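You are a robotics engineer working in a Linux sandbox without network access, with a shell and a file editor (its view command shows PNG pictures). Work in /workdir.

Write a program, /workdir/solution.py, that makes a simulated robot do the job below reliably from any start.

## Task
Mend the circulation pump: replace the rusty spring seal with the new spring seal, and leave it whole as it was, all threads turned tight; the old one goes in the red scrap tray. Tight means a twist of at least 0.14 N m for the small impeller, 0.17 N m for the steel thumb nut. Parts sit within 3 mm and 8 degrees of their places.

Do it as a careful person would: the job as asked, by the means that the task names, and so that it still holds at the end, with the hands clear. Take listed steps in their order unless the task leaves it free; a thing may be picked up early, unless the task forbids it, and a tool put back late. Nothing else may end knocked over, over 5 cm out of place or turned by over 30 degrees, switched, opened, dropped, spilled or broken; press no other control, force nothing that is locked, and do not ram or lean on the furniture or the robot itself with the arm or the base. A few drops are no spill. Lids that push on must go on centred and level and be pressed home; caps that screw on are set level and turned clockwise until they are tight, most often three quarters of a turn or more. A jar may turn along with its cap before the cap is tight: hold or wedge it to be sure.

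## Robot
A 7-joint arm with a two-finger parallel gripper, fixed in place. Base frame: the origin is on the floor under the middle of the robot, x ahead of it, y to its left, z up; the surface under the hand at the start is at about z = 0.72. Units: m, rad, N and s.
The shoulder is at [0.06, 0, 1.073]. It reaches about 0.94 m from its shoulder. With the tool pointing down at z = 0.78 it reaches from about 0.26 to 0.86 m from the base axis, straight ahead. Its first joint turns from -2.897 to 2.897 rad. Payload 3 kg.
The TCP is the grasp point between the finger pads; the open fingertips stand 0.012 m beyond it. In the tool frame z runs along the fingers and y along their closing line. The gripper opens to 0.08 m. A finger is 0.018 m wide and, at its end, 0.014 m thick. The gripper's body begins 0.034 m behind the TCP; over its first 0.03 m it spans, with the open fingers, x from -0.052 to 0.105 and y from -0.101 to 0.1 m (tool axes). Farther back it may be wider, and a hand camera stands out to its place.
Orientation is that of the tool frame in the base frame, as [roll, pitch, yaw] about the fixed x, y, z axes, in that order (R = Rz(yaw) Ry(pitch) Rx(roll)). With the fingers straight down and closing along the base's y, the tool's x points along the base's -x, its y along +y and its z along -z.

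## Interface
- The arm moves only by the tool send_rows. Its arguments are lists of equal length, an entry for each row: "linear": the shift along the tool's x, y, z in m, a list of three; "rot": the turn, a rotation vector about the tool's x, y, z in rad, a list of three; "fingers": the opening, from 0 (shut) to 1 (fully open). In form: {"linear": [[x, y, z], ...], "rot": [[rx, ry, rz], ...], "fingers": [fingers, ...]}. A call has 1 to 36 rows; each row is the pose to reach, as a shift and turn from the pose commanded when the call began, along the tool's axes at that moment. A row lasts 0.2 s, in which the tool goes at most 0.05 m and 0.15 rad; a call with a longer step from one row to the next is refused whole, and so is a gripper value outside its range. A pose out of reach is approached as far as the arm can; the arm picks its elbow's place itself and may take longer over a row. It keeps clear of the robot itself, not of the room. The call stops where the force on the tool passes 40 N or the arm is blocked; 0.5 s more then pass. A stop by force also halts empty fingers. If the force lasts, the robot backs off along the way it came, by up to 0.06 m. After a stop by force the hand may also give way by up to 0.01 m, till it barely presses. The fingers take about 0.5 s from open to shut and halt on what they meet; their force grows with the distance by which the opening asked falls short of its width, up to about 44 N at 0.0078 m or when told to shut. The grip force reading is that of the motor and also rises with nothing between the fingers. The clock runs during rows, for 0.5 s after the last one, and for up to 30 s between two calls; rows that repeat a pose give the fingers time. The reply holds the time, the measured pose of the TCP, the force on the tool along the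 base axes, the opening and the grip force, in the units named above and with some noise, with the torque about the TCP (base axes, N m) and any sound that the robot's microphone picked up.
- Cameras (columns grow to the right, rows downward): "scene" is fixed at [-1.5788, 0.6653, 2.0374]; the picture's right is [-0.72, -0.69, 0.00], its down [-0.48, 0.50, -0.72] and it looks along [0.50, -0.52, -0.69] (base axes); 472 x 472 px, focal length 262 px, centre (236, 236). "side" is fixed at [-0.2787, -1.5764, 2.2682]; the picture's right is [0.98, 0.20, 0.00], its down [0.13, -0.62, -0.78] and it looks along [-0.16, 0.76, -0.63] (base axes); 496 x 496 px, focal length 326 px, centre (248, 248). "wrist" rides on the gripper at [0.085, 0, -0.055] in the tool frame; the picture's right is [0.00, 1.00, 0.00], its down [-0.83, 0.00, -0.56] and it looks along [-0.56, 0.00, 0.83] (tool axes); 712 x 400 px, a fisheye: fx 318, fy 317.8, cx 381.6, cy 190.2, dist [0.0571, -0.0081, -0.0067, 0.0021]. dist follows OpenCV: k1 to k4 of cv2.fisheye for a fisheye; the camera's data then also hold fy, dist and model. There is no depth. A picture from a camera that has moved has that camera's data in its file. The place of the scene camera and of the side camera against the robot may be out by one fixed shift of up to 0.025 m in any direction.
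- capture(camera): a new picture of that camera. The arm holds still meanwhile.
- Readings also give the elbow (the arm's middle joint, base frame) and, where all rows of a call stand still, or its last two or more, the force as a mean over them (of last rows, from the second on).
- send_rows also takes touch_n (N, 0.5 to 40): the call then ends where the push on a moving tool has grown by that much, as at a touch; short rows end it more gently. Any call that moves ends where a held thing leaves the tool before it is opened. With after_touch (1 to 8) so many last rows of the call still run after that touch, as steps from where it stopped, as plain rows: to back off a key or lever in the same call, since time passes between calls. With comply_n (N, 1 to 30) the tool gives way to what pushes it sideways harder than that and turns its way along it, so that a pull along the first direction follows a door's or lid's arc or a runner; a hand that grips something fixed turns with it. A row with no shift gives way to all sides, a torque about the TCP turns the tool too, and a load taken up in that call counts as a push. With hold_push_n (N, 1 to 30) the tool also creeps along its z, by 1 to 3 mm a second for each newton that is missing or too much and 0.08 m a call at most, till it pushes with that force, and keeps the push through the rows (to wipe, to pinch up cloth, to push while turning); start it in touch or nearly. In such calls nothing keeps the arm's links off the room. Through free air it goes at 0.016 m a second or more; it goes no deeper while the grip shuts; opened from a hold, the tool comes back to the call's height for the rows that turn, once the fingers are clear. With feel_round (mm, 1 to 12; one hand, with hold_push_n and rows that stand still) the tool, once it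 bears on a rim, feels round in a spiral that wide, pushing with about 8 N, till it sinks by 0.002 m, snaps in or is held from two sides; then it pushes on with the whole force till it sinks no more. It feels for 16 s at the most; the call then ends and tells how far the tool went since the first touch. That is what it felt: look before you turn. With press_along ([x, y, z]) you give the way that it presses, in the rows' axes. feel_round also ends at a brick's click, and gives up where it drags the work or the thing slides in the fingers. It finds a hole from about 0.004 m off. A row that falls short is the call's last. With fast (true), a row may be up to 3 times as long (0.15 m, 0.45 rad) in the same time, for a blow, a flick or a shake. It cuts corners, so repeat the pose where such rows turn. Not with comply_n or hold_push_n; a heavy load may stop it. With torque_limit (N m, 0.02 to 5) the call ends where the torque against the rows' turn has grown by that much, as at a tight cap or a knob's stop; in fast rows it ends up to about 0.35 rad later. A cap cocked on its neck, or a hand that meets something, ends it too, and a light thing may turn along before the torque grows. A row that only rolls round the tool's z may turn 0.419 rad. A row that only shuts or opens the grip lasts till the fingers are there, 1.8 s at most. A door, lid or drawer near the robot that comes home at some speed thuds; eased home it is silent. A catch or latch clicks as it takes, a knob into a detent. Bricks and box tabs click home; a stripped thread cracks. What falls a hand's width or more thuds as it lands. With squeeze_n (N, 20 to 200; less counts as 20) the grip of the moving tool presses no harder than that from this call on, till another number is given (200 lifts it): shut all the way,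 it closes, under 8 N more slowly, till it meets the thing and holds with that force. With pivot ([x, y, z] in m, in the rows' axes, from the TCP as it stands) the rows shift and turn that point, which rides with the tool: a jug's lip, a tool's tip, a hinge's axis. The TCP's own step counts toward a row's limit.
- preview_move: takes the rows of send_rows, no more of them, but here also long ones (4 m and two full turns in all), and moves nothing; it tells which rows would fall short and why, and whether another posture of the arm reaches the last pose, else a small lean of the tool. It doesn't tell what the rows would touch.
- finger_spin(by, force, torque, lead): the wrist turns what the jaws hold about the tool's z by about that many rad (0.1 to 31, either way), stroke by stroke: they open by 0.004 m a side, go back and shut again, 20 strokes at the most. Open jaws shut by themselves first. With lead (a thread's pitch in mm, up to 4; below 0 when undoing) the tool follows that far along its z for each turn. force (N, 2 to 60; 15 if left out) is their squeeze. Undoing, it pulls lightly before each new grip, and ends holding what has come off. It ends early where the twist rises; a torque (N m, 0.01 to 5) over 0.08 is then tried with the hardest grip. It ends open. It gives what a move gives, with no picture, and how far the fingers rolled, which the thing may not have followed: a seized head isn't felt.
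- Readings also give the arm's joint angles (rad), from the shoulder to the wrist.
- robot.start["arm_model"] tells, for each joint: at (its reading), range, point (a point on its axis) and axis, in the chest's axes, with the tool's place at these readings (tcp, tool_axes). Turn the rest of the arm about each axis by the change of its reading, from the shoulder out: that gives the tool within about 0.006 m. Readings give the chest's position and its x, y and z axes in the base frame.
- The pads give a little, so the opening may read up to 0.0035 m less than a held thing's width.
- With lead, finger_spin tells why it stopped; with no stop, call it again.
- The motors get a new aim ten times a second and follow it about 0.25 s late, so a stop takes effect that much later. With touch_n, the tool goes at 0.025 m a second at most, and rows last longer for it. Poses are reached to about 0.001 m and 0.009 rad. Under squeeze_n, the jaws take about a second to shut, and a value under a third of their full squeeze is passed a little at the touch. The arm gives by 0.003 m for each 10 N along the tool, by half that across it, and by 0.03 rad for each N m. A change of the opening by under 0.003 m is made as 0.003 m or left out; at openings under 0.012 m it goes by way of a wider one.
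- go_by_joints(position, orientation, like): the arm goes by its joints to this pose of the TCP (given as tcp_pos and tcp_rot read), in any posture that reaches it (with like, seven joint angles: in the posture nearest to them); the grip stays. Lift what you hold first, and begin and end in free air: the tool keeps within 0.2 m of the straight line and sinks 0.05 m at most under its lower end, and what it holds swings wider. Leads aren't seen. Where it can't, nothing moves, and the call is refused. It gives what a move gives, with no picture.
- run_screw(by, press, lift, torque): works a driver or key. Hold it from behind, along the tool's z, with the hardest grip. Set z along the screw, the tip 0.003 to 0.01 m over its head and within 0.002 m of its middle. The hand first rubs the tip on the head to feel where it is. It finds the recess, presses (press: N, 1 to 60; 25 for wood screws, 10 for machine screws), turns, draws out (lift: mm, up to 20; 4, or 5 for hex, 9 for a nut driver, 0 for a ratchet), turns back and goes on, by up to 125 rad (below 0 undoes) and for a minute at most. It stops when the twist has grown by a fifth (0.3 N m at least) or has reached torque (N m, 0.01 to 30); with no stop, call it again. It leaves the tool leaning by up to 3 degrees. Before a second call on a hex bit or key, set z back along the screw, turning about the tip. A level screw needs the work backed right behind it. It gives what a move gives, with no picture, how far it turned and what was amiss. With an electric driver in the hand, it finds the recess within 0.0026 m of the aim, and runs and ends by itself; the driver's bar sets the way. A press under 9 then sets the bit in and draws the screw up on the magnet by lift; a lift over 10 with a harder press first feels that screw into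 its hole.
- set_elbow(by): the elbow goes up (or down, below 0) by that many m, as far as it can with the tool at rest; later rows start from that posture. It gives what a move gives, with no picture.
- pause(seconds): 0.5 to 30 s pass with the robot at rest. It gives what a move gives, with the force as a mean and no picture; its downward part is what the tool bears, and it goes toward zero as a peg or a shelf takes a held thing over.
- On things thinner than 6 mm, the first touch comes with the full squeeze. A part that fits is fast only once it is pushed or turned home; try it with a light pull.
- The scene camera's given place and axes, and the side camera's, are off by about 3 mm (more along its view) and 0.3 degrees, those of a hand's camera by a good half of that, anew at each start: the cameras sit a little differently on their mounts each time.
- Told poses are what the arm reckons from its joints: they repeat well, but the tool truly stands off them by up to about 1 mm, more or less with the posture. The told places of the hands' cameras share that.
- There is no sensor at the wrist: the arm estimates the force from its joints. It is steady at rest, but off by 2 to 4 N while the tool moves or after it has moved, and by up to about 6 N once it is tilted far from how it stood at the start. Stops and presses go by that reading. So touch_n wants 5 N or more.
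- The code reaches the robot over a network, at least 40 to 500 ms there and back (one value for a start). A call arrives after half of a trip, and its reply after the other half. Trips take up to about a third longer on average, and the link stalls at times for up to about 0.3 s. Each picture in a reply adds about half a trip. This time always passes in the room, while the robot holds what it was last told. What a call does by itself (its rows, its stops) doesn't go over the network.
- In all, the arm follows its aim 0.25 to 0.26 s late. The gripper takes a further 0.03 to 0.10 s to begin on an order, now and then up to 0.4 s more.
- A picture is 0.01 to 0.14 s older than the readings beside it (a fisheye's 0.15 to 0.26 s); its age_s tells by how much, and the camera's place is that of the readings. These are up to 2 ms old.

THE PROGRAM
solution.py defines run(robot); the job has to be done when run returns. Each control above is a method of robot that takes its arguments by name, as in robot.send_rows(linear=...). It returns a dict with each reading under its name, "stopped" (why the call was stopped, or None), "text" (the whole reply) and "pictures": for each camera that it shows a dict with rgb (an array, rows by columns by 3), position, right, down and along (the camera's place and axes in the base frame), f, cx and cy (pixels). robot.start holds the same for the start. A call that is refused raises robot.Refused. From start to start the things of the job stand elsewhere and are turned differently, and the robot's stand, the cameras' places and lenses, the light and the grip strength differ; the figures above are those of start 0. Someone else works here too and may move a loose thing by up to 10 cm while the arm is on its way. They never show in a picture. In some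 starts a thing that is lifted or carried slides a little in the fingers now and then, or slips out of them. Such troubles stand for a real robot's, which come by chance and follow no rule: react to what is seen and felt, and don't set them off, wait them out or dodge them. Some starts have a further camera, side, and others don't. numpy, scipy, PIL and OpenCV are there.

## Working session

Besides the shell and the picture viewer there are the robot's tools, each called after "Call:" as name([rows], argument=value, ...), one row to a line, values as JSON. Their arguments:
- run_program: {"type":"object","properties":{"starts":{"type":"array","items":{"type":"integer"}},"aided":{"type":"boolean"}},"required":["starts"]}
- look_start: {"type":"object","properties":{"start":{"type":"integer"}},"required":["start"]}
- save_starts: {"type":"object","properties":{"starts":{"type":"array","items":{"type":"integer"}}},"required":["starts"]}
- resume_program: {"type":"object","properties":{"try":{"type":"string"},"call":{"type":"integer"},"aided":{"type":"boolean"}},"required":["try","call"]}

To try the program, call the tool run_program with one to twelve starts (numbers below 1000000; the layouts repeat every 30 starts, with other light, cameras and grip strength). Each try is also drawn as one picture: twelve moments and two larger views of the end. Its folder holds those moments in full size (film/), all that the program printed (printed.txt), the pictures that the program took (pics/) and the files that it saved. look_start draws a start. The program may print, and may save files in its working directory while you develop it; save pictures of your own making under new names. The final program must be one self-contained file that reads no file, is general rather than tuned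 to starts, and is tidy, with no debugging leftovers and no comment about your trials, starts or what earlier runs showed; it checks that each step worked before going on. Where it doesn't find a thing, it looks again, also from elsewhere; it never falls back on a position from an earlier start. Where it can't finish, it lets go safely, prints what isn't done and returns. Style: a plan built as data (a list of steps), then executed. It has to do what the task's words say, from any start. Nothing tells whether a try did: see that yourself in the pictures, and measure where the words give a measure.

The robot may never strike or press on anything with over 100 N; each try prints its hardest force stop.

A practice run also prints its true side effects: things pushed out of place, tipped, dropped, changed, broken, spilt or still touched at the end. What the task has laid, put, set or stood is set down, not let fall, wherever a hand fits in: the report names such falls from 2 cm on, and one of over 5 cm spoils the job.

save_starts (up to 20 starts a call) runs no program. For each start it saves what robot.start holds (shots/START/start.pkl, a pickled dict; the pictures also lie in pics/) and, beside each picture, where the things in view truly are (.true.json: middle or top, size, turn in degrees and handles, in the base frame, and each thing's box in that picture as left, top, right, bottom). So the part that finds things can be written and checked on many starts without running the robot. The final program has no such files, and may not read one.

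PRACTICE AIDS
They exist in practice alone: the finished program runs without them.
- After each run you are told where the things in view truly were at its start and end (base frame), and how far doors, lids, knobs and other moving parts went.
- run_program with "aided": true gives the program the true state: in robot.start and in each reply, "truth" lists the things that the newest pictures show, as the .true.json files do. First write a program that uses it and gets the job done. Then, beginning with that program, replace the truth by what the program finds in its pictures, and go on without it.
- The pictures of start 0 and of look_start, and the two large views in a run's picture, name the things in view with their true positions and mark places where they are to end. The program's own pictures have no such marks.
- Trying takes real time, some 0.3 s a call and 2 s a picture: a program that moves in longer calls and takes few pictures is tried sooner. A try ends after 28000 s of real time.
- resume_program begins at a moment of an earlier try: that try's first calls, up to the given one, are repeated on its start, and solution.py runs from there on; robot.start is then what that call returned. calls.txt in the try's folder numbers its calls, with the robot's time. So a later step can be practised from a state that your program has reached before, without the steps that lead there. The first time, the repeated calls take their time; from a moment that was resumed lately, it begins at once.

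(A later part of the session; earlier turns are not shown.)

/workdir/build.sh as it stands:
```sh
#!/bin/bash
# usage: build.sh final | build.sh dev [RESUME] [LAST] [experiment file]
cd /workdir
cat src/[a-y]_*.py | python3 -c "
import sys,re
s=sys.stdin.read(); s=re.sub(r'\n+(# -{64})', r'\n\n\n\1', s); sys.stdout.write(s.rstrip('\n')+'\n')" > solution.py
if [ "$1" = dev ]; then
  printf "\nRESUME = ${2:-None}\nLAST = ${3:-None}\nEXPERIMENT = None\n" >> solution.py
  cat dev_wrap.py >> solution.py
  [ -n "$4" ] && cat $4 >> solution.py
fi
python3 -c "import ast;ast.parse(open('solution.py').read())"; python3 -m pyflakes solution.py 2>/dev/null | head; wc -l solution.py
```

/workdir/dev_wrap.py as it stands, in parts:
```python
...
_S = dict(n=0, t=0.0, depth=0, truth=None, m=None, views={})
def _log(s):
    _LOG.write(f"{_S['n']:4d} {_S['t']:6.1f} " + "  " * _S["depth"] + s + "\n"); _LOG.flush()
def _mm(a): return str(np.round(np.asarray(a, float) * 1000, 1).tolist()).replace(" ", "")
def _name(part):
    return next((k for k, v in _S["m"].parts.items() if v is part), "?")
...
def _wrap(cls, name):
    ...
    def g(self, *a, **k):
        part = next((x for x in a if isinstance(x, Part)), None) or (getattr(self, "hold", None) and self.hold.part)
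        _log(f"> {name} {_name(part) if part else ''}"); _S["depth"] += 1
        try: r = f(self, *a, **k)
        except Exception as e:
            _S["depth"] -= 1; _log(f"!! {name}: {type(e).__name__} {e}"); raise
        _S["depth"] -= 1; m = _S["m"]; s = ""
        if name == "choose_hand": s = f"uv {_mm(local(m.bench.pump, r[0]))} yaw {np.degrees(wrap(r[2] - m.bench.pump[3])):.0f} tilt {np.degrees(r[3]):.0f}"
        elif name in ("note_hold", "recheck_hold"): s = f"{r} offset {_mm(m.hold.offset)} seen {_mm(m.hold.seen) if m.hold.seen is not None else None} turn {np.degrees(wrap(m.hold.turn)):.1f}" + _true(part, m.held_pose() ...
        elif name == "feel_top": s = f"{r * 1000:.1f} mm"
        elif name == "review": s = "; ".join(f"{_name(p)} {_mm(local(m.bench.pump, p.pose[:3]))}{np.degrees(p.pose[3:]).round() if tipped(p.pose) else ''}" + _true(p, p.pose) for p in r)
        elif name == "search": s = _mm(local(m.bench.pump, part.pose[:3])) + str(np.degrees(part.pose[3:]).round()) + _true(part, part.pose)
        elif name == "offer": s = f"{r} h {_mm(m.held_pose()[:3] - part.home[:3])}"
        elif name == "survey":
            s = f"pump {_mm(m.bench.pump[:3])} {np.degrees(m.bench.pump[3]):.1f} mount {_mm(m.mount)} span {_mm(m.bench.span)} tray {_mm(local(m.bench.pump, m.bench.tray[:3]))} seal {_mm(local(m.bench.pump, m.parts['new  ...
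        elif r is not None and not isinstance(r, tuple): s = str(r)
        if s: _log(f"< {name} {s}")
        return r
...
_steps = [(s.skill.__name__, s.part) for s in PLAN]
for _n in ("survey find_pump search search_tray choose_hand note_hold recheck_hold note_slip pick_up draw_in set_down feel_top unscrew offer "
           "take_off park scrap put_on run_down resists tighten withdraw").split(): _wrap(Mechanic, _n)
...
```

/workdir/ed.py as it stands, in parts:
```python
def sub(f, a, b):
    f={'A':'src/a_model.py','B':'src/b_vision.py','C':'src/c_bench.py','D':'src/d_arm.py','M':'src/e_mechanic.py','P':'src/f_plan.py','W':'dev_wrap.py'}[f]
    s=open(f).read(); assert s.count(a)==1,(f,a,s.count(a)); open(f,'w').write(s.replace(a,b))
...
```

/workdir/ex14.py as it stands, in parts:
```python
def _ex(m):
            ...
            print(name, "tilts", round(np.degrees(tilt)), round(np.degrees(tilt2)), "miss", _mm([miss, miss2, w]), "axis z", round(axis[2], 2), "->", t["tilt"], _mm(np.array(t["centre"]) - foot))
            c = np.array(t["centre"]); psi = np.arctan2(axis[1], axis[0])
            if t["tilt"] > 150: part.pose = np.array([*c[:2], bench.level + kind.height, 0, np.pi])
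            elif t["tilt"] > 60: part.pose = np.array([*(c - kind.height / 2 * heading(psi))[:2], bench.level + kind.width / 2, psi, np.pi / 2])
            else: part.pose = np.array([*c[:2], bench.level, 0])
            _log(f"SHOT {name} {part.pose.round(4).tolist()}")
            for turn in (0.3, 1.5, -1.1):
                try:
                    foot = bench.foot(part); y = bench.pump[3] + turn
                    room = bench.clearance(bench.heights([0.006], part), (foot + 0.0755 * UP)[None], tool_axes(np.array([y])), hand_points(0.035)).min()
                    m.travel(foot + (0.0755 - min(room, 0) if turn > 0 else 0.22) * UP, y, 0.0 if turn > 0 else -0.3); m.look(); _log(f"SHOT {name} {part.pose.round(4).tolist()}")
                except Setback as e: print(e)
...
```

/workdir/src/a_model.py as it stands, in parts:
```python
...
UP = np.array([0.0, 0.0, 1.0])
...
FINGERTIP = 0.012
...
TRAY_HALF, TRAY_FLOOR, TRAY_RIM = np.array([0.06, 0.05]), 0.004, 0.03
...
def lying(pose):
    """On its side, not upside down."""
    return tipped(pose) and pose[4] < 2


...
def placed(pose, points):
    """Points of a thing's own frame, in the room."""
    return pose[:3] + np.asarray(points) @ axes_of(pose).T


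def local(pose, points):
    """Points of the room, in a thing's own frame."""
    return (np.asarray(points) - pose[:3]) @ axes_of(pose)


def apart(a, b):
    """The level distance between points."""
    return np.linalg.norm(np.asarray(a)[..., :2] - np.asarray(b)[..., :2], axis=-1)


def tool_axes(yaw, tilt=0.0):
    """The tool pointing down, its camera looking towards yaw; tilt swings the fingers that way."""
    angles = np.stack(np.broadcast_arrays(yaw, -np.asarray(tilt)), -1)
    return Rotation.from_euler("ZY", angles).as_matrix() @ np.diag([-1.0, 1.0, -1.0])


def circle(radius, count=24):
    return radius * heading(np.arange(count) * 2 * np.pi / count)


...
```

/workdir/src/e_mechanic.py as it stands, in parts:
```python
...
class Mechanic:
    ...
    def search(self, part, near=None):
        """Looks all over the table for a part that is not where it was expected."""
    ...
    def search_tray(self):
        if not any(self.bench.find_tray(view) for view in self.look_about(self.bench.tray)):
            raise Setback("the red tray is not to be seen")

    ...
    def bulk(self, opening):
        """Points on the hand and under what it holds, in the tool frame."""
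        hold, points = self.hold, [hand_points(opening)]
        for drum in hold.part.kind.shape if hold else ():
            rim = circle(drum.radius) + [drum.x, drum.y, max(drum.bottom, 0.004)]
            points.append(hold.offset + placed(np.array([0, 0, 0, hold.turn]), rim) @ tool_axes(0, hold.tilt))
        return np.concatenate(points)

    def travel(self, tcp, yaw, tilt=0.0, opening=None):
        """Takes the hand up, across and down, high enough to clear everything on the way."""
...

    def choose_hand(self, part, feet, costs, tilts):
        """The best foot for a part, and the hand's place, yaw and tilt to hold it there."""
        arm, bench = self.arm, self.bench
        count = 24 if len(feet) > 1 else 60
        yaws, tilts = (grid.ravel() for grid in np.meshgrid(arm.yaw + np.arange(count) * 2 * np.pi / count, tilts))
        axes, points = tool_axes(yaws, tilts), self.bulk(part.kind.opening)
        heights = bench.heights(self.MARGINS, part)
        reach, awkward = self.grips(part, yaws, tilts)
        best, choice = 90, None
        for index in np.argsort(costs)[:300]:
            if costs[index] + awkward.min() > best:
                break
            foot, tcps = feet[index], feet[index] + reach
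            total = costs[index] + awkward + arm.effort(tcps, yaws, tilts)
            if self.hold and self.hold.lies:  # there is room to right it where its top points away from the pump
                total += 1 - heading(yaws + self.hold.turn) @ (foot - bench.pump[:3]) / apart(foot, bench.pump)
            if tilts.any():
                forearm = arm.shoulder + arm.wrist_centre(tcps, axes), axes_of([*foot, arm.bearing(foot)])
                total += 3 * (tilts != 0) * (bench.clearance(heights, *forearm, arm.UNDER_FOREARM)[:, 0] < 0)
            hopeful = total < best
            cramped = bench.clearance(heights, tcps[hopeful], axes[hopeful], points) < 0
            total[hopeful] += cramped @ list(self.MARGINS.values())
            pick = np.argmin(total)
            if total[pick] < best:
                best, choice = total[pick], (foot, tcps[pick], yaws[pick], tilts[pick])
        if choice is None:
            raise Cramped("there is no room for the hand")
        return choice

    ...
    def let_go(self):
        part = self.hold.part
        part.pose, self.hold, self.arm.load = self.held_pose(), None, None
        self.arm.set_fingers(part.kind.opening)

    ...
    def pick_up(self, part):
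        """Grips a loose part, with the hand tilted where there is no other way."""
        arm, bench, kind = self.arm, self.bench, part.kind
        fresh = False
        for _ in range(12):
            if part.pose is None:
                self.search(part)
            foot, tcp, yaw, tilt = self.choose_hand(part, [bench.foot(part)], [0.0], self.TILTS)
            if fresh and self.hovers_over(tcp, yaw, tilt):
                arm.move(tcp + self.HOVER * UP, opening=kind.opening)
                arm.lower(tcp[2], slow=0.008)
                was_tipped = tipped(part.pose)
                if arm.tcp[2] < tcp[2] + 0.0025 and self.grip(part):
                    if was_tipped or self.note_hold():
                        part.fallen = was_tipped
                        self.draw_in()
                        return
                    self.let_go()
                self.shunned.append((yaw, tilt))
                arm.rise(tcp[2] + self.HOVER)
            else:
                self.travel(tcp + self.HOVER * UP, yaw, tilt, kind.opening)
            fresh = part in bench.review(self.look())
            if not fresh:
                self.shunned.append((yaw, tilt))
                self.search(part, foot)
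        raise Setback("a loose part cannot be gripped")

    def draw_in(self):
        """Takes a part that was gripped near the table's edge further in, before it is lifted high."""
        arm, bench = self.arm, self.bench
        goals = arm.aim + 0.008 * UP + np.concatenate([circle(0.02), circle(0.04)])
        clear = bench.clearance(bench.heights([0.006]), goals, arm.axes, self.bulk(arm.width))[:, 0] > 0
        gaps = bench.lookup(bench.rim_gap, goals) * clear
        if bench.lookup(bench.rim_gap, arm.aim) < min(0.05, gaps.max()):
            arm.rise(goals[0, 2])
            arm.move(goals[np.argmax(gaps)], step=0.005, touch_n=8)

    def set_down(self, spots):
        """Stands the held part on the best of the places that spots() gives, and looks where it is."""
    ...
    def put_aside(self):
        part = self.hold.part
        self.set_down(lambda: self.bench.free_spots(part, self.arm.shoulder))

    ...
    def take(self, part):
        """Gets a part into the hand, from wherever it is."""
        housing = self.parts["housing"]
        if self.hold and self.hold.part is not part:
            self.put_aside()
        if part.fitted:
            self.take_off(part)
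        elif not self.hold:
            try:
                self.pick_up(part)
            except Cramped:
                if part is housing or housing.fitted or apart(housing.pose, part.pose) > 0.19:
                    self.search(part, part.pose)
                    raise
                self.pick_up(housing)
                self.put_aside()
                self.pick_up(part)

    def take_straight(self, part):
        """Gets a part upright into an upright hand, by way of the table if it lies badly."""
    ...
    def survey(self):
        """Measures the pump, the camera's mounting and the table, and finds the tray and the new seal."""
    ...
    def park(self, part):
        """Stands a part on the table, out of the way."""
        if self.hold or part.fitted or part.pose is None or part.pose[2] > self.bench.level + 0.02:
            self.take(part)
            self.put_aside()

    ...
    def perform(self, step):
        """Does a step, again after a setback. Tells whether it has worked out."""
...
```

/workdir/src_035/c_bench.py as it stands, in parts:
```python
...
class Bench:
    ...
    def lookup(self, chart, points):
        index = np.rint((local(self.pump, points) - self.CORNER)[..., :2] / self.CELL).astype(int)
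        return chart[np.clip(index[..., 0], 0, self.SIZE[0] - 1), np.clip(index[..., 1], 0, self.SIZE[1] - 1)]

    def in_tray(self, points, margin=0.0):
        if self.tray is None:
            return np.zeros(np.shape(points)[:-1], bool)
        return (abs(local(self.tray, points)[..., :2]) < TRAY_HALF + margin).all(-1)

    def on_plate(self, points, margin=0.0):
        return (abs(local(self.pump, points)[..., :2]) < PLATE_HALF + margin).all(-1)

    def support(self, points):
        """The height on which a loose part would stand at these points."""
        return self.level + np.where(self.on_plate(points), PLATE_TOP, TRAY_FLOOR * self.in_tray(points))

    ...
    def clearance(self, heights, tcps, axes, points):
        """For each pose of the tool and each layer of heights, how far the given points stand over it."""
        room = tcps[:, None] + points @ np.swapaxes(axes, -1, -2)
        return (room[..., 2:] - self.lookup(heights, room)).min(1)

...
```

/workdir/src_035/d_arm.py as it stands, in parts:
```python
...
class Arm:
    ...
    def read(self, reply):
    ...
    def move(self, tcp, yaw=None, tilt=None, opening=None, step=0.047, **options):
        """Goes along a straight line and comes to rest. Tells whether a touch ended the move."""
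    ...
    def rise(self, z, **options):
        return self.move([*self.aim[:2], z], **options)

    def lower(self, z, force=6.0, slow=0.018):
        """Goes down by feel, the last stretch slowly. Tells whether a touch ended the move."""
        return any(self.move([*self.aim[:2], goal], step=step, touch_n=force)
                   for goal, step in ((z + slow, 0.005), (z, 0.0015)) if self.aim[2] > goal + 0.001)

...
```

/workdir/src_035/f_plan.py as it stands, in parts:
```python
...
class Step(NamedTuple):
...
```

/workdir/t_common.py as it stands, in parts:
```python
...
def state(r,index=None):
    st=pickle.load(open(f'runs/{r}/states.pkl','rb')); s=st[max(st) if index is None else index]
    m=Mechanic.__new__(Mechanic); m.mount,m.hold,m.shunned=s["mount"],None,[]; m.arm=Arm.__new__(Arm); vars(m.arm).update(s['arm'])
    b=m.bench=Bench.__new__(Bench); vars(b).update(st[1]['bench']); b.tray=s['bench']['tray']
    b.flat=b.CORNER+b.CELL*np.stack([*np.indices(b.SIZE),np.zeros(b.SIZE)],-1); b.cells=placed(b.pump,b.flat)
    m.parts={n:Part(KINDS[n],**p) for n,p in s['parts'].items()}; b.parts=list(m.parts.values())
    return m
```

```bash
cd /workdir && cp -r src src_046 && python3 - <<'EOF'
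p='src/e_mechanic.py'; s=open(p).read()
def sub(old,new):
    global s
    assert s.count(old)==1,(s.count(old),old)
    s=s.replace(old,new)
sub('''    def choose_hand(self, part, feet, costs, tilts):
''','''    def choose_hand(self, part, feet, costs, tilts, shut=False):
''')
sub("count = 24 if len(feet) > 1 else 60","count = 24 if len(feet) > 2 else 60")
sub("axes, points = tool_axes(yaws, tilts), self.bulk(part.kind.opening)","axes, points = tool_axes(yaws, tilts), self.bulk(0.0 if shut else part.kind.opening)")
sub('''        """Grips a loose part, with the hand tilted where there is no other way."""
''','''        """Grips a loose part, with the hand tilted or a little high where there is no other way."""
''')
sub('''            foot, tcp, yaw, tilt = self.choose_hand(part, [bench.foot(part)], [0.0], self.TILTS)
''','''            foot = bench.foot(part)
            _, tcp, yaw, tilt = self.choose_hand(part, [foot, foot + 0.003 * UP], [0.0, 1.0], self.TILTS)
''')
sub('''    def draw_in(self):
''','''    def plan_drag(self, part):
        """The shut hand's place, yaw and tilt on top of a part, and a clear way to where it can be gripped."""
        bench, kind = self.bench, part.kind
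        foot, top = bench.foot(part), kind.width if lying(part.pose) else kind.height
        part.pose = np.array([*foot, 0.0])
        aside = np.vstack([0 * UP, circle(0.005, 8), circle(0.009, 12)])
        feet = foot + aside + (top + FINGERTIP - kind.grip) * UP
        _, tcp, yaw, tilt = self.choose_hand(part, feet, 60 * apart(aside, [0, 0]), self.TILTS, shut=True)
        steps = np.arange(1, 13)[:, None, None] * circle(0.006)
        heights = bench.heights([0.0, kind.footprint - 0.005], part)
        room = bench.clearance(heights, tcp + steps.reshape(-1, 3), tool_axes(yaw, tilt), self.bulk(0.0))[:, 0]
        clear = (room > 0).reshape(steps.shape[:2]) & (bench.lookup(heights, foot + steps)[..., 1] < foot[2] + 0.001)
        clear &= (bench.support(foot + steps) == foot[2]) & (bench.lookup(bench.rim_gap, foot + steps) > 0.015)
        goals = foot + steps[np.logical_and.accumulate(clear)]
        goal = self.choose_hand(part, goals + 0.003 * UP, 10 * apart(goals, foot), self.TILTS)[0]
        return tcp, yaw, tilt, (goal - foot) * [1, 1, 0]

    def drag_out(self, part):
        """Drags a part out of a corner, lightly pressed under the shut fingertips."""
        arm = self.arm
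        self.search(part, part.pose)
        tcp, yaw, tilt, way = self.plan_drag(part)
        self.travel(tcp + self.HOVER * UP, yaw, tilt, 0.0)
        if arm.lower(tcp[2] - 0.005):
            arm.rise(arm.tcp[2] - 0.001)
            arm.move(arm.aim + way, step=0.003, touch_n=10)
        arm.rise(tcp[2] + self.HOVER)
        self.search(part, tcp + way)

    def draw_in(self):
''')
sub('''        housing = self.parts["housing"]
        if self.hold and self.hold.part is not part:''','''        bench, housing = self.bench, self.parts["housing"]
        if self.hold and self.hold.part is not part:''')
sub('''                if part is housing or housing.fitted or apart(housing.pose, part.pose) > 0.19:
                    self.search(part, part.pose)
                    raise
                self.pick_up(housing)
                self.put_aside()
                self.pick_up(part)
''','''                cornered = bench.in_tray(part.pose[:3]) or bench.on_plate(part.pose[:3])
                if cornered or part is housing or housing.fitted or apart(housing.pose, part.pose) > 0.19:
                    self.drag_out(part)
                else:
                    self.pick_up(housing)
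                    self.put_aside()
                self.pick_up(part)
''')
sub('''        """Stands a part on the table, out of the way."""
        if self.hold or part.fitted or part.pose is None or part.pose[2] > self.bench.level + 0.02:
''','''        """Stands a part on the table, out of the way, unless it has fallen there."""
        bench = self.bench
        if part.fitted or part.pose is None or part.pose[2] > bench.level + 0.02 or bench.in_tray(part.pose[:3]):
''')
open(p,'w').write(s)
EOF
cat > t41.py <<'EOF'
from t_common import *
import sys, collections
runs=[r.split('/')[1] for r in sorted(glob.glob('runs/0[234]*/states.pkl')) if r.split('/')[1]>='023']
rng=np.random.default_rng(int(sys.argv[1]))
IDX={'left nut':20,'new seal':15,'wear ring':18}
def can(m,part):
    f=m.bench.foot(part)
    try: m.choose_hand(part,[f,f+0.003*UP],[0.0,1.0],m.TILTS); return True
    except Cramped: return False
res=collections.defaultdict(list)
for r in runs[int(sys.argv[1])::2]:
    for name,idx in IDX.items():
        try: m=state(r,idx)
        except KeyError: continue
        b=m.bench; p=m.parts[name]; k=p.kind
        for zone in ('tray','jig'):
            n=tries=0
            while n<(6 if name=="left nut" else 2) and (tries:=tries+1)<200:
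                if zone=='tray': xy=placed(b.tray,[*(rng.uniform(-1,1,2)*(TRAY_HALF-0.004-k.footprint)),0])
                else: xy=placed(b.pump,[*rng.uniform(-0.11,0.11,2),0])
                if apart(xy,b.pump)<0.049+k.footprint or b.lookup(b.rim_gap,xy)<0.01: continue
                if zone=='jig' and b.in_tray(xy,k.footprint): continue
                if any(o is not p and not o.fitted and o.pose is not None and apart(o.pose,xy)<o.kind.footprint+k.footprint for o in b.parts): continue
                n+=1; p.pose=np.array([*xy[:2],b.support(xy),0]); m.shunned=[]
                a=can(m,p); d=a; t=time.time(); why=0; L=0
                if not a:
                    try: L=np.linalg.norm(m.plan_drag(p)[3]); d=True
                    except Cramped as e:
                        import traceback; why=traceback.extract_tb(e.__traceback__)[1].line.startswith('goal')
                res[name,zone].append([a,d,time.time()-t,L,why,*np.round(1000*local(b.tray if zone=='tray' else b.pump,xy)[:2])])
for k,v in res.items():
    v=np.array(v,float); print(k,len(v),v[:,:2].mean(0).round(2),'cpu',v[:,2].max().round(1),'way',np.round(v[v[:,3]>0,3].mean()*1000),[tuple(map(int,x)) for x in v[v[:,1]==0][:14,4:]])
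EOF
(OMP_NUM_THREADS=1 timeout 560 python3 t41.py 0 > t41_0.txt 2>&1 & OMP_NUM_THREADS=1 timeout 560 python3 t41.py 1 > t41_1.txt 2>&1; wait); cat t41_0.txt t41_1.txt
```

```text
('left nut', 'tray') 84 [0.48 1.  ] cpu 3.0 way 12.0 []
('left nut', 'jig') 84 [0.55 0.77] cpu 5.1 way 38.0 [(0, 80, 9), (0, -19, 73), (0, 82, -6), (0, 91, 59), (0, 76, -17), (0, 91, -5), (0, 88, -91), (0, 98, -66), (0, 64, 13), (0, 81, -40), (0, -48, 51), (0, -43, -59), (0, 46, -59), (0, -37, -56)]
('new seal', 'tray') 28 [0.5 1. ] cpu 1.8 way 14.0 []
('new seal', 'jig') 28 [0.64 0.82] cpu 3.3 way 37.0 [(0, -1, -74), (0, 106, 16), (0, -45, -49), (0, 8, -74), (0, -56, 60)]
('wear ring', 'tray') 28 [0.14 0.96] cpu 2.6 way 11.0 [(0, -30, 22)]
('wear ring', 'jig') 28 [0.57 0.64] cpu 2.4 way 30.0 [(0, -21, -66), (0, 47, -73), (0, 5, -90), (0, 15, 72), (0, 7, 69), (0, 18, -68), (0, 105, -86), (0, 71, -72), (0, 73, 5), (0, 11, -72)]
('left nut', 'tray') 84 [0.55 1.  ] cpu 3.5 way 13.0 []
('left nut', 'jig') 84 [0.65 0.8 ] cpu 5.1 way 40.0 [(0, 55, -48), (0, 102, 49), (0, 87, -17), (0, -69, -24), (0, -76, 2), (0, 56, -36), (0, 69, -7), (0, -50, -47), (0, 86, -18), (0, 63, 0), (0, -32, -63), (0, 96, 20), (0, -46, 48), (0, -81, -4)]
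('new seal', 'tray') 28 [0.57 1.  ] cpu 2.2 way 13.0 []
('new seal', 'jig') 28 [0.61 0.71] cpu 3.4 way 32.0 [(0, 31, 78), (0, -7, -90), (0, -14, 82), (0, 57, -75), (0, -78, 80), (0, -50, 36), (0, 1, -93), (0, -56, -62)]
('wear ring', 'tray') 28 [0.   0.96] cpu 3.8 way 12.0 [(0, 27, -19)]
('wear ring', 'jig') 28 [0.64 0.75] cpu 2.2 way 16.0 [(0, 78, 79), (0, 83, -6), (0, 77, 23), (0, 67, 29), (0, -53, -52), (0, 51, 73), (0, -14, 68)]
```

```bash
cd /workdir && sed -i 's/pick_up draw_in set_down/pick_up plan_drag drag_out draw_in set_down/' dev_wrap.py && python3 - <<'EOF'
s=open('dev_wrap.py').read()
s=s.replace('''        elif name == "feel_top":''','''        elif name == "plan_drag": s = f"aside {_mm(r[0] - part.pose[:3])} tilt {np.degrees(r[2]):.0f} way {_mm(r[3])}"
        elif name == "feel_top":''')
open('dev_wrap.py','w').write(s)
EOF
cat > ex18.py <<'EOF'
def _ex(m):
    m.survey(); rng = np.random.default_rng(int(m.bench.pump[0] * 1e7) % 100000); b = m.bench; arm = m.arm
    def mid(m, part): m.take_straight(part); m.set_down(m.tray_spots)
    def dump(m, part):
        m.take_straight(part); m.search_tray(); k = part.kind
        at = rng.choice([-1, 1], 2) * (TRAY_HALF - 0.005 - k.footprint - rng.uniform(0, 0.008, 2))
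        yaw = b.tray[3] + rng.uniform(-3, 3); foot = placed(b.tray, [*at, 0.0295])
        _, tcp, yaw, tilt = m.choose_hand(part, [foot + 0.004 * UP], [0.0], [0.0])
        m.travel(tcp + 0.03 * UP, yaw, tilt); arm.lower(tcp[2] - 0.003); m.let_go(); arm.rise(tcp[2] + 0.06); m.search(part, foot)
        print("dumped", _name(part), np.round(local(b.tray, part.pose[:3]) * 1000), np.degrees(part.pose[4:]).round(), end=" ")
    def get(m, part):
        t, tray = _S["t"], b.tray.copy(); m.take_straight(part); print("got it", round(_S["t"] - t), "s; tray moved", round(apart(tray, b.tray) * 1000))
    seal, nut = m.parts["new seal"], m.parts["left nut"]
    for skill, name in [(dump, "new seal"), (get, "new seal"), (dump, "new seal"), (get, "new seal"), (mid, "new seal"), *[(dump, "left nut"), (get, "left nut")] * 4]:
        _log(f"==== {skill.__name__} {name}")
        if not m.perform(Step(skill, name)): return
    m.put_aside()
EXPERIMENT = _ex
EOF
./build.sh dev None None ex18.py
```

```text
1668 solution.py
```

Call:
run_program(starts=[38,12,14,20], aided=true)

```text
start 38: the program ran to its end; ended at 546 s after 195 calls; force stops 0; side effects: none; picture: runs/047_start38/film.png
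truly, at the start (base frame, m): new spring seal middle [0.517, 0.608, 0.728], turned 128.0 degrees; small pump housing middle [0.588, 0.418, 0.828], turned -45.0 degrees; steel thumb nut middle [0.631, 0.462, 0.847], turned -45.0 degrees; steel thumb nut middle [0.533, 0.431, 0.847], turned -45.0 degrees; steel thumb nut middle [0.601, 0.364, 0.847], turned -45.0 degrees; red scrap tray top [0.412, 0.528, 0.724], turned 101.0 degrees; red scrap tray middle [0.412, 0.528, 0.735], turned 101.0 degrees
truly, at the end (base frame, m): new spring seal middle [0.421, 0.522, 0.732], turned 139.0 degrees; small pump housing middle [0.588, 0.418, 0.828], turned -45.0 degrees; steel thumb nut middle [0.631, 0.462, 0.847], turned -45.0 degrees; steel thumb nut middle [0.404, 0.475, 0.73], turned -52.0 degrees; steel thumb nut middle [0.601, 0.364, 0.847], turned -45.0 degrees; red scrap tray top [0.421, 0.522, 0.724], turned 102.0 degrees; red scrap tray middle [0.421, 0.522, 0.735], turned 102.0 degrees; pump leaflet middle [0.663, 0.693, 0.853], turned -35.0 degrees
dumped new seal [-43. -34.   4.] [] got it 58 s; tray moved 1
dumped new seal [42. 27.  4.] [] got it 56 s; tray moved 0
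dumped left nut [-42.  25.   4.] [] get left nut: there is no room for the hand
get left nut: there is no room for the hand
get left nut: there is no room for the hand
get left nut: there is no room for the hand
get left nut: there is no room for the hand
get left nut: there is no room for the hand

start 12: the program ran to its end; ended at 658 s after 255 calls; force stops 0; side effects: we scrap was pushed out of place; picture: runs/047_start12/film.png
truly, at the start (base frame, m): new spring seal middle [0.609, 0.498, 0.728], turned 111.0 degrees; small pump housing middle [0.623, 0.312, 0.828], turned -45.0 degrees; steel thumb nut middle [0.667, 0.356, 0.847], turned -45.0 degrees; steel thumb nut middle [0.569, 0.325, 0.847], turned -45.0 degrees; steel thumb nut middle [0.636, 0.258, 0.847], turned -45.0 degrees; red scrap tray top [0.476, 0.579, 0.724], turned 9.0 degrees
truly, at the end (base frame, m): new spring seal middle [0.522, 0.56, 0.732], turned 106.0 degrees; small pump housing middle [0.623, 0.312, 0.828], turned -45.0 degrees; steel thumb nut middle [0.667, 0.356, 0.847], turned -45.0 degrees; steel thumb nut middle [0.486, 0.578, 0.73], turned -75.0 degrees; steel thumb nut middle [0.636, 0.258, 0.847], turned -45.0 degrees; red scrap tray top [0.523, 0.559, 0.724], turned 10.0 degrees; red scrap tray middle [0.523, 0.559, 0.735], turned 10.0 degrees; pump leaflet middle [0.649, 0.683, 0.853], turned -44.0 degrees
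dumped new seal [44. 33.  4.] [] got it 52 s; tray moved 2
dumped new seal [-43.  32.   4.] [] got it 45 s; tray moved 1
dumped left nut [-35. -27.   4.] [] get left nut: there is no room for the hand
got it 62 s; tray moved 3
dumped left nut [-42.  29.   4.] [] get left nut: there is no room for the hand
get left nut: there is no room for the hand
get left nut: there is no room for the hand
get left nut: there is no room for the hand
get left nut: there is no room for the hand
get left nut: there is no room for the hand

start 14: the program ran to its end; ended at 616 s after 225 calls; force stops 0; side effects: none; picture: runs/047_start14/film.png
truly, at the start (base frame, m): new spring seal middle [0.133, 0.667, 0.728], turned -94.0 degrees; small pump housing middle [0.22, 0.562, 0.828], turned 0.0 degrees; small impeller middle [0.22, 0.565, 0.823], turned 0.0 degrees; steel thumb nut middle [0.22, 0.623, 0.847], turned 0.0 degrees; steel thumb nut middle [0.172, 0.532, 0.847], turned 0.0 degrees; steel thumb nut middle [0.267, 0.532, 0.847], turned 0.0 degrees; red scrap tray top [0.058, 0.489, 0.724], turned -14.0 degrees
truly, at the end (base frame, m): new spring seal middle [0.081, 0.473, 0.732], turned 74.0 degrees; small pump housing middle [0.22, 0.562, 0.828], turned 0.0 degrees; small impeller middle [0.22, 0.565, 0.823], turned 0.0 degrees; steel thumb nut middle [0.22, 0.623, 0.847], turned 0.0 degrees; steel thumb nut middle [0.045, 0.446, 0.73], turned -13.0 degrees; steel thumb nut middle [0.267, 0.532, 0.847], turned 0.0 degrees; red scrap tray top [0.081, 0.473, 0.724], turned -12.0 degrees; red scrap tray middle [0.081, 0.473, 0.735], turned -12.0 degrees; pump leaflet middle [0.041, 0.832, 0.853], turned -2.0 degrees
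dumped new seal [-40. -32.   4.] [] got it 63 s; tray moved 2
dumped new seal [36. 35.  4.] [] got it 71 s; tray moved 8
dumped left nut [37. 30.  4.] [] get left nut: there is no room for the hand
get left nut: there is no room for the hand
get left nut: there is no room for the hand
get left nut: there is no room for the hand
get left nut: there is no room for the hand
get left nut: there is no room for the hand

start 20: the program ran to its end; ended at 537 s after 252 calls; force stops 0; side effects: we scrap was pushed out of place; we nut1 is still touched; we scrap is still touched; picture: runs/047_start20/film.png
truly, at the start (base frame, m): new spring seal middle [0.366, 0.478, 0.728], turned 20.0 degrees; small pump housing middle [0.623, 0.312, 0.828], turned -45.0 degrees; steel thumb nut middle [0.569, 0.325, 0.847], turned -45.0 degrees; steel thumb nut middle [0.636, 0.258, 0.847], turned -45.0 degrees; red scrap tray top [0.544, 0.458, 0.724], turned 63.0 degrees
truly, at the end (base frame, m): new spring seal middle [0.539, 0.299, 0.928], turned 152.0 degrees; small pump housing middle [0.623, 0.312, 0.828], turned -45.0 degrees; steel thumb nut middle [0.667, 0.356, 0.847], turned -45.0 degrees; steel thumb nut middle [0.567, 0.258, 0.932], turned -31.0 degrees; steel thumb nut middle [0.636, 0.258, 0.847], turned -45.0 degrees; red scrap tray top [0.516, 0.271, 0.931], turned 135.0 degrees; red scrap tray middle [0.518, 0.273, 0.942], turned 135.0 degrees; pump leaflet middle [0.63, 0.674, 0.853], turned -44.0 degrees
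dumped new seal [40. 28.  4.] [] got it 69 s; tray moved 1
dumped new seal [41. 33.  4.] [] got it 55 s; tray moved 1
dumped left nut [-43. -26.   4.] [] got it 72 s; tray moved 10
dump left nut: the red tray is not to be seen
dump left nut: the red tray is not to be seen
dump left nut: the red tray is not to be seen
dump left nut: the red tray is not to be seen
dump left nut: the red tray is not to be seen
dump left nut: the red tray is not to be seen
```

```bash
cd /workdir && cp final_035.py solution.py; awk '/==== get left nut/{c++} c==1' runs/047_start38/log.txt | grep -v "> choose\|> review\|picture" | cut -c1-200 | head -48; echo ......; awk '/==== get left nut/{c++} c==1' runs/047_start20/log.txt | grep -v "> choose\|> review\|picture" | cut -c1-200 | head -62
```

```text
 135  304.0 ==== get left nut
 135  304.0 > pick_up left nut
 135  304.0   !! choose_hand: Cramped there is no room for the hand
 135  304.0 !! pick_up: Cramped there is no room for the hand
 135  304.0 > drag_out left nut
 135  304.0   > search left nut
 136  315.9     . 2r d[-0.8,-0.1,-0.2] rz-0.00 f35  -> [397.0,483.3,941.2] w34.7 g0 F[-1, 0, -2] Tz-0.11 J7 0.97
 137  315.9     < review new seal [-47.9,202.1,4.0] est-true [1.5,0.2,1.2] tilt 0 yaw 138.0
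 137  315.9   < search [-93.2,182.1,4.0][1.] est-true [1.7,0.0,1.2] tilt 0 yaw -52.0
 137  315.9   > plan_drag left nut
 137  315.9     < choose_hand uv [-89.6,185.6,13.5] yaw 45 tilt 0
 137  315.9     < choose_hand uv [-90.2,176.9,7.0] yaw -30 tilt 0
 137  315.9   < plan_drag aside [0.0,5.0,25.0] tilt 0 way [5.8,-1.6,0.0]
 138  330.9   . 8r d[-41.9,3.3,124.2] rz-0.78 f0  -> [396.2,487.8,810.0] w0.0 g30 F[-1, 0, 0] Tz0.07 J7 0.35
 139  333.8   . 11r d[-0.0,0.1,46.9] rz-0.00 f0 {'touch_n': 6.0} -> [396.9,488.0,763.4] w0.0 g30 F[-2, 1, 1] Tz0.16 J7 0.38
 140  336.8   . 14r d[-0.0,-0.0,18.0] rz0.00 f0 {'touch_n': 6.0} -> [396.6,488.0,749.7] w0.0 g30 F[-2, 1, 2] Tz0.06 J7 0.38 STOP stopped in row 12: the force on the tool changed by as much as was ask
 141  337.9   . 2r d[-0.0,-0.0,1.0] rz0.00 f0  -> [396.6,488.0,749.6] w0.0 g30 F[-2, 1, 5] Tz0.07 J7 0.38
 142  339.4   . 4r d[1.5,-5.8,0.0] rz-0.00 f0 {'touch_n': 10} -> [402.3,486.0,749.7] w0.0 g30 F[-3, 1, 3] Tz-0.01 J7 0.37
 143  340.6   . 3r d[0.0,0.0,-61.2] rz0.00 f0  -> [402.5,485.9,809.6] w0.0 g30 F[1, 0, 0] Tz-0.09 J7 0.34
 143  340.6   > search left nut
 144  343.1     . 8r d[-0.1,-0.2,-131.2] rz0.78 f0  -> [402.1,486.9,941.6] w0.0 g30 F[0, 1, 1] Tz-0.15 J7 0.97
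 145  343.1     < review new seal [-46.4,199.9,4.0] est-true [2.2,0.7,1.2] tilt 0 yaw 139.0
 145  343.1   < search [-91.7,179.5,4.0][-1.] est-true [1.4,0.2,1.2] tilt 0 yaw -52.0
 145  343.1 > pick_up left nut
 145  343.1   !! choose_hand: Cramped there is no room for the hand
 145  343.1 !! pick_up: Cramped there is no room for the hand
 145  343.1 > pick_up left nut
 145  343.1   !! choose_hand: Cramped there is no room for the hand
 145  343.1 !! pick_up: Cramped there is no room for the hand
 145  343.1 > drag_out left nut
 145  343.1   > search left nut
 146  355.8     . 2r d[4.9,-1.0,1.6] rz0.00 f0  -> [399.3,482.1,941.1] w0.0 g30 F[0, 1, 1] Tz-0.19 J7 0.97
 147  355.8     < review new seal [-46.6,199.9,4.0] est-true [2.0,0.5,1.2] tilt 0 yaw 139.0
 147  355.8   < search [-91.7,179.8,4.0][4.] est-true [1.3,0.4,1.2] tilt 0 yaw -52.0
 147  355.8   > plan_drag left nut
 147  355.8     < choose_hand uv [-86.7,179.8,13.5] yaw 45 tilt 0
 147  355.8     < choose_hand uv [-88.7,174.6,7.0] yaw -30 tilt 0
 147  355.8   < plan_drag aside [3.5,3.5,25.0] tilt 0 way [5.8,-1.6,0.0]
 148  371.0   . 8r d[-43.5,0.2,123.7] rz-0.78 f0  -> [402.4,485.8,810.1] w0.0 g30 F[0, 2, 2] Tz-0.14 J7 0.34
 149  373.9   . 11r d[-0.0,-0.0,47.0] rz0.00 f0 {'touch_n': 6.0} -> [402.6,485.6,763.2] w0.0 g30 F[1, -1, 1] Tz0.17 J7 0.37
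 150  377.0   . 14r d[-0.0,-0.0,18.0] rz-0.00 f0 {'touch_n': 6.0} -> [402.8,486.0,749.7] w0.0 g30 F[0, 0, 1] Tz0.19 J7 0.38 STOP stopped in row 12: the force on the tool changed by as much as was ask
 151  378.1   . 2r d[-0.0,-0.0,1.0] rz-0.00 f0  -> [402.9,486.0,749.6] w0.0 g31 F[0, 0, 3] Tz0.20 J7 0.38
 152  379.6   . 4r d[1.5,-5.8,-0.0] rz0.00 f0 {'touch_n': 10} -> [408.4,484.2,749.6] w0.0 g30 F[-3, 2, 4] Tz0.10 J7 0.36
 153  380.9   . 3r d[0.0,0.0,-61.2] rz-0.00 f0  -> [408.8,484.0,809.1] w0.0 g30 F[-2, 0, 1] Tz-0.03 J7 0.34
 153  380.9   > search left nut
 154  383.3     . 8r d[-0.0,0.1,-131.3] rz0.78 f0  -> [408.3,484.0,941.5] w0.0 g30 F[0, 0, 0] Tz-0.22 J7 0.97
 155  383.3     < review new seal [-45.0,197.3,4.0] est-true [1.0,-0.2,1.2] tilt 0 yaw 139.0
 155  383.3   < search [-90.1,176.4,4.0][4.] est-true [0.8,-0.8,1.2] tilt 0 yaw -52.0
......
 147  310.3 ==== get left nut
 147  310.3 > pick_up left nut
 147  310.3   !! choose_hand: Cramped there is no room for the hand
 147  310.3 !! pick_up: Cramped there is no room for the hand
 147  310.3 > drag_out left nut
 147  310.3   > search left nut
 148  321.2     . 2r d[-0.1,-0.1,-0.1] rz-0.00 f35  -> [547.1,408.8,940.3] w34.8 g0 F[0, -1, 3] Tz0.02 J7 0.79
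 149  321.2     < review new seal [44.3,158.2,4.0] est-true [-1.0,0.2,0.2] tilt 0 yaw 79.0
 149  321.2   < search [11.5,121.2,4.0][5.] est-true [-0.9,0.8,0.2] tilt 0 yaw -104.0
 149  321.2   > plan_drag left nut
 149  321.2     < choose_hand uv [20.2,123.5,13.5] yaw -75 tilt 0
 149  321.2     < choose_hand uv [52.1,131.9,7.0] yaw -75 tilt 0
 149  321.2   < plan_drag aside [4.5,7.8,25.0] tilt 0 way [21.0,36.4,0.0]
 150  336.4   . 12r d[-33.4,2.4,79.2] rz1.30 f0  -> [551.7,417.2,855.0] w0.0 g33 F[-2, -2, 4] Tz0.04 J7 2.01
 151  337.6   . 3r d[-0.1,-0.3,45.6] rz-0.00 f0  -> [551.6,416.5,809.2] w0.0 g33 F[2, -1, 2] Tz0.30 J7 2.02
 152  340.3   . 11r d[-0.0,0.0,47.0] rz-0.00 f0 {'touch_n': 6.0} -> [551.5,416.7,762.4] w0.0 g32 F[0, -2, 3] Tz0.15 J7 2.02
 153  343.6   . 14r d[-0.0,0.0,18.0] rz0.00 f0 {'touch_n': 6.0} -> [552.2,417.1,749.1] w0.0 g34 F[-1, -2, 5] Tz0.31 J7 2.02 STOP stopped in row 13: the force on the tool changed by as much as was ask
 154  344.5   . 2r d[-0.0,0.0,1.0] rz0.00 f0  -> [551.9,416.6,749.1] w0.0 g33 F[1, -1, 5] Tz0.20 J7 2.01
 155  348.3   . 16r d[-0.1,42.0,-0.0] rz-0.00 f0 {'touch_n': 10} -> [572.3,452.9,747.8] w0.0 g33 F[-1, -2, 1] Tz0.07 J7 2.04
 156  349.5   . 3r d[0.0,-0.0,-60.8] rz0.00 f0  -> [572.4,452.9,809.0] w0.0 g33 F[-1, -2, 1] Tz0.01 J7 2.04
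 156  349.5   > search left nut
 157  350.5     . 2r d[0.0,-0.0,-27.0] rz-0.00 f0  -> [572.4,453.1,836.3] w0.0 g34 F[0, -2, 1] Tz0.09 J7 2.04
 158  353.5     . 12r d[7.9,-29.8,-104.0] rz-1.30 f0  -> [550.4,431.1,939.6] w0.0 g34 F[0, -2, 0] Tz-0.02 J7 0.82
 159  353.5     < review new seal [53.5,160.8,4.0] est-true [-1.4,0.6,0.2] tilt 0 yaw 79.0
 159  353.5   < search [19.7,124.2,4.0][2.] est-true [-1.3,-0.2,0.2] tilt 0 yaw -105.0
 159  353.5 > pick_up left nut
 159  353.5   < choose_hand uv [19.7,124.2,4.0] yaw -72 tilt 0
 160  367.0   . 12r d[-15.8,-10.1,85.6] rz1.25 f35  -> [551.0,417.0,853.3] w35.1 g0 F[1, -1, 1] Tz0.07 J7 1.97
 161  368.2   . 3r d[0.1,-0.2,53.8] rz0.00 f35  -> [551.0,416.5,799.3] w35.1 g0 F[0, -2, 2] Tz0.06 J7 1.97
 162  368.2   < review left nut [20.5,123.9,4.0] est-true [-0.5,0.1,0.2] tilt 0 yaw -105.0; new seal [54.2,160.4,4.0] est-true [-0.7,0.7,0.2] tilt 0 yaw 79.0
 162  368.2   < choose_hand uv [20.5,123.9,4.0] yaw -72 tilt 0
 163  371.5   . 2r d[-0.4,0.7,-0.1] rz0.00 f35  -> [551.3,417.6,799.2] w35.1 g0 F[-2, -2, 2] Tz0.00 J7 1.97
 164  374.4   . 12r d[-0.1,0.0,51.8] rz0.00 f35 {'touch_n': 6.0} -> [552.0,417.4,747.8] w35.1 g0 F[-1, -3, 1] Tz0.17 J7 1.98
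 165  376.4   . 7r d[-0.0,0.0,8.0] rz0.00 f35 {'touch_n': 6.0} -> [551.9,417.0,739.4] w35.1 g0 F[2, -2, 2] Tz0.11 J7 1.98
 166  382.0   . 1r d[0.0,0.0,0.0] rz0.00 f17  -> [552.1,417.2,739.9] w26.7 g42 F[2, 0, 2] Tz0.12 J7 1.97
 166  382.0   > note_hold left nut
 167  382.0   < note_hold True offset [0.5,-0.0,15.7] seen [-1.4,1.7,15.7] turn 17.9 est-true [-1.3,-0.5,-0.8] tilt 0 yaw -104.0
 167  382.0   > draw_in left nut
 167  382.0 ==== dump left nut
 167  382.0 > search_tray left nut
 168  383.6   . 4r d[0.0,-0.0,-95.5] rz0.00 f17  -> [551.1,416.9,834.8] w26.7 g41 F[0, -2, -1] Tz0.16 J7 1.97
 169  386.6   . 12r d[32.0,20.5,-105.2] rz-1.25 f17  -> [531.9,449.1,940.6] w26.7 g41 F[0, -1, 0] Tz0.19 J7 0.85
 171  388.2   . 3r d[47.6,-0.7,14.8] rz0.00 f17  -> [497.0,413.5,939.5] w26.7 g41 F[2, -1, -1] Tz0.04 J7 0.85
 173  391.8   . 13r d[-0.0,-280.0,-0.1] rz0.00 f17  -> [695.7,216.0,939.9] w26.7 g41 F[2, 1, 2] Tz0.03 J7 0.45
 175  397.0   . 21r d[-0.1,480.0,-0.7] rz0.00 f17  -> [355.8,555.5,941.2] w26.7 g41 F[0, -2, 0] Tz0.03 J7 1.15
 177  400.4   . 12r d[-38.1,-260.1,-11.3] rz1.24 f17  -> [567.8,399.6,939.8] w26.7 g41 F[-1, -3, 1] Tz0.05 J7 1.79
 179  405.8   . 22r d[-165.7,-48.1,-51.3] rz-2.48 f17  -> [695.5,272.2,939.9] w26.7 g41 F[2, 0, -1] Tz0.09 J7 -0.52
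 181  409.2   . 12r d[-48.2,117.6,-15.0] rz1.24 f17  -> [568.2,258.5,940.2] w26.7 g41 F[2, -3, -1] Tz0.10 J7 0.59
 182  409.2 !! search_tray: Setback the red tray is not to be seen
 182  409.2 > search_tray left nut
 183  412.0   . 9r d[-105.2,160.9,-32.3] rz0.00 f17  -> [531.9,450.1,939.7] w26.7 g42 F[2, -3, -1] Tz0.12 J7 0.86
 185  413.8   . 4r d[47.8,-0.9,14.6] rz0.00 f17  -> [497.1,414.3,940.6] w26.7 g41 F[2, 1, -2] Tz0.18 J7 0.86
 187  417.4   . 13r d[-0.1,-280.1,0.0] rz-0.00 f17  -> [695.3,216.2,939.6] w26.7 g41 F[1, 0, 0] Tz0.16 J7 0.46
 189  422.7   . 21r d[-0.2,479.9,-0.3] rz0.00 f17  -> [356.0,555.9,940.5] w26.7 g41 F[0, -4, 0] Tz-0.02 J7 1.15
 191  426.3   . 12r d[-37.9,-260.1,-11.6] rz1.24 f17  -> [568.1,399.4,940.1] w26.7 g41 F[0, -2, -1] Tz0.14 J7 1.79
 193  431.7   . 22r d[-165.7,-47.7,-51.3] rz-2.49 f17  -> [696.0,272.6,939.2] w26.7 g41 F[-1, 0, 0] Tz0.22 J7 -0.52
 195  435.1   . 12r d[-48.2,117.8,-15.1] rz1.24 f17  -> [568.4,258.4,940.4] w26.7 g41 F[0, -2, 0] Tz0.04 J7 0.60
 196  435.1 !! search_tray: Setback the red tray is not to be seen
 196  435.1 > search_tray left nut
 197  437.9   . 9r d[-105.1,160.9,-32.4] rz0.00 f17  -> [532.0,450.5,940.1] w26.7 g41 F[0, -2, 0] Tz-0.01 J7 0.86
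 199  439.7   . 4r d[47.9,-1.0,14.8] rz-0.00 f17  -> [497.3,413.7,940.2] w26.7 g41 F[1, -1, 0] Tz0.14 J7 0.86
 201  443.2   . 13r d[-0.2,-280.0,-0.0] rz-0.00 f17  -> [695.8,216.6,940.3] w26.7 g41 F[0, -5, -1] Tz-0.06 J7 0.46
```

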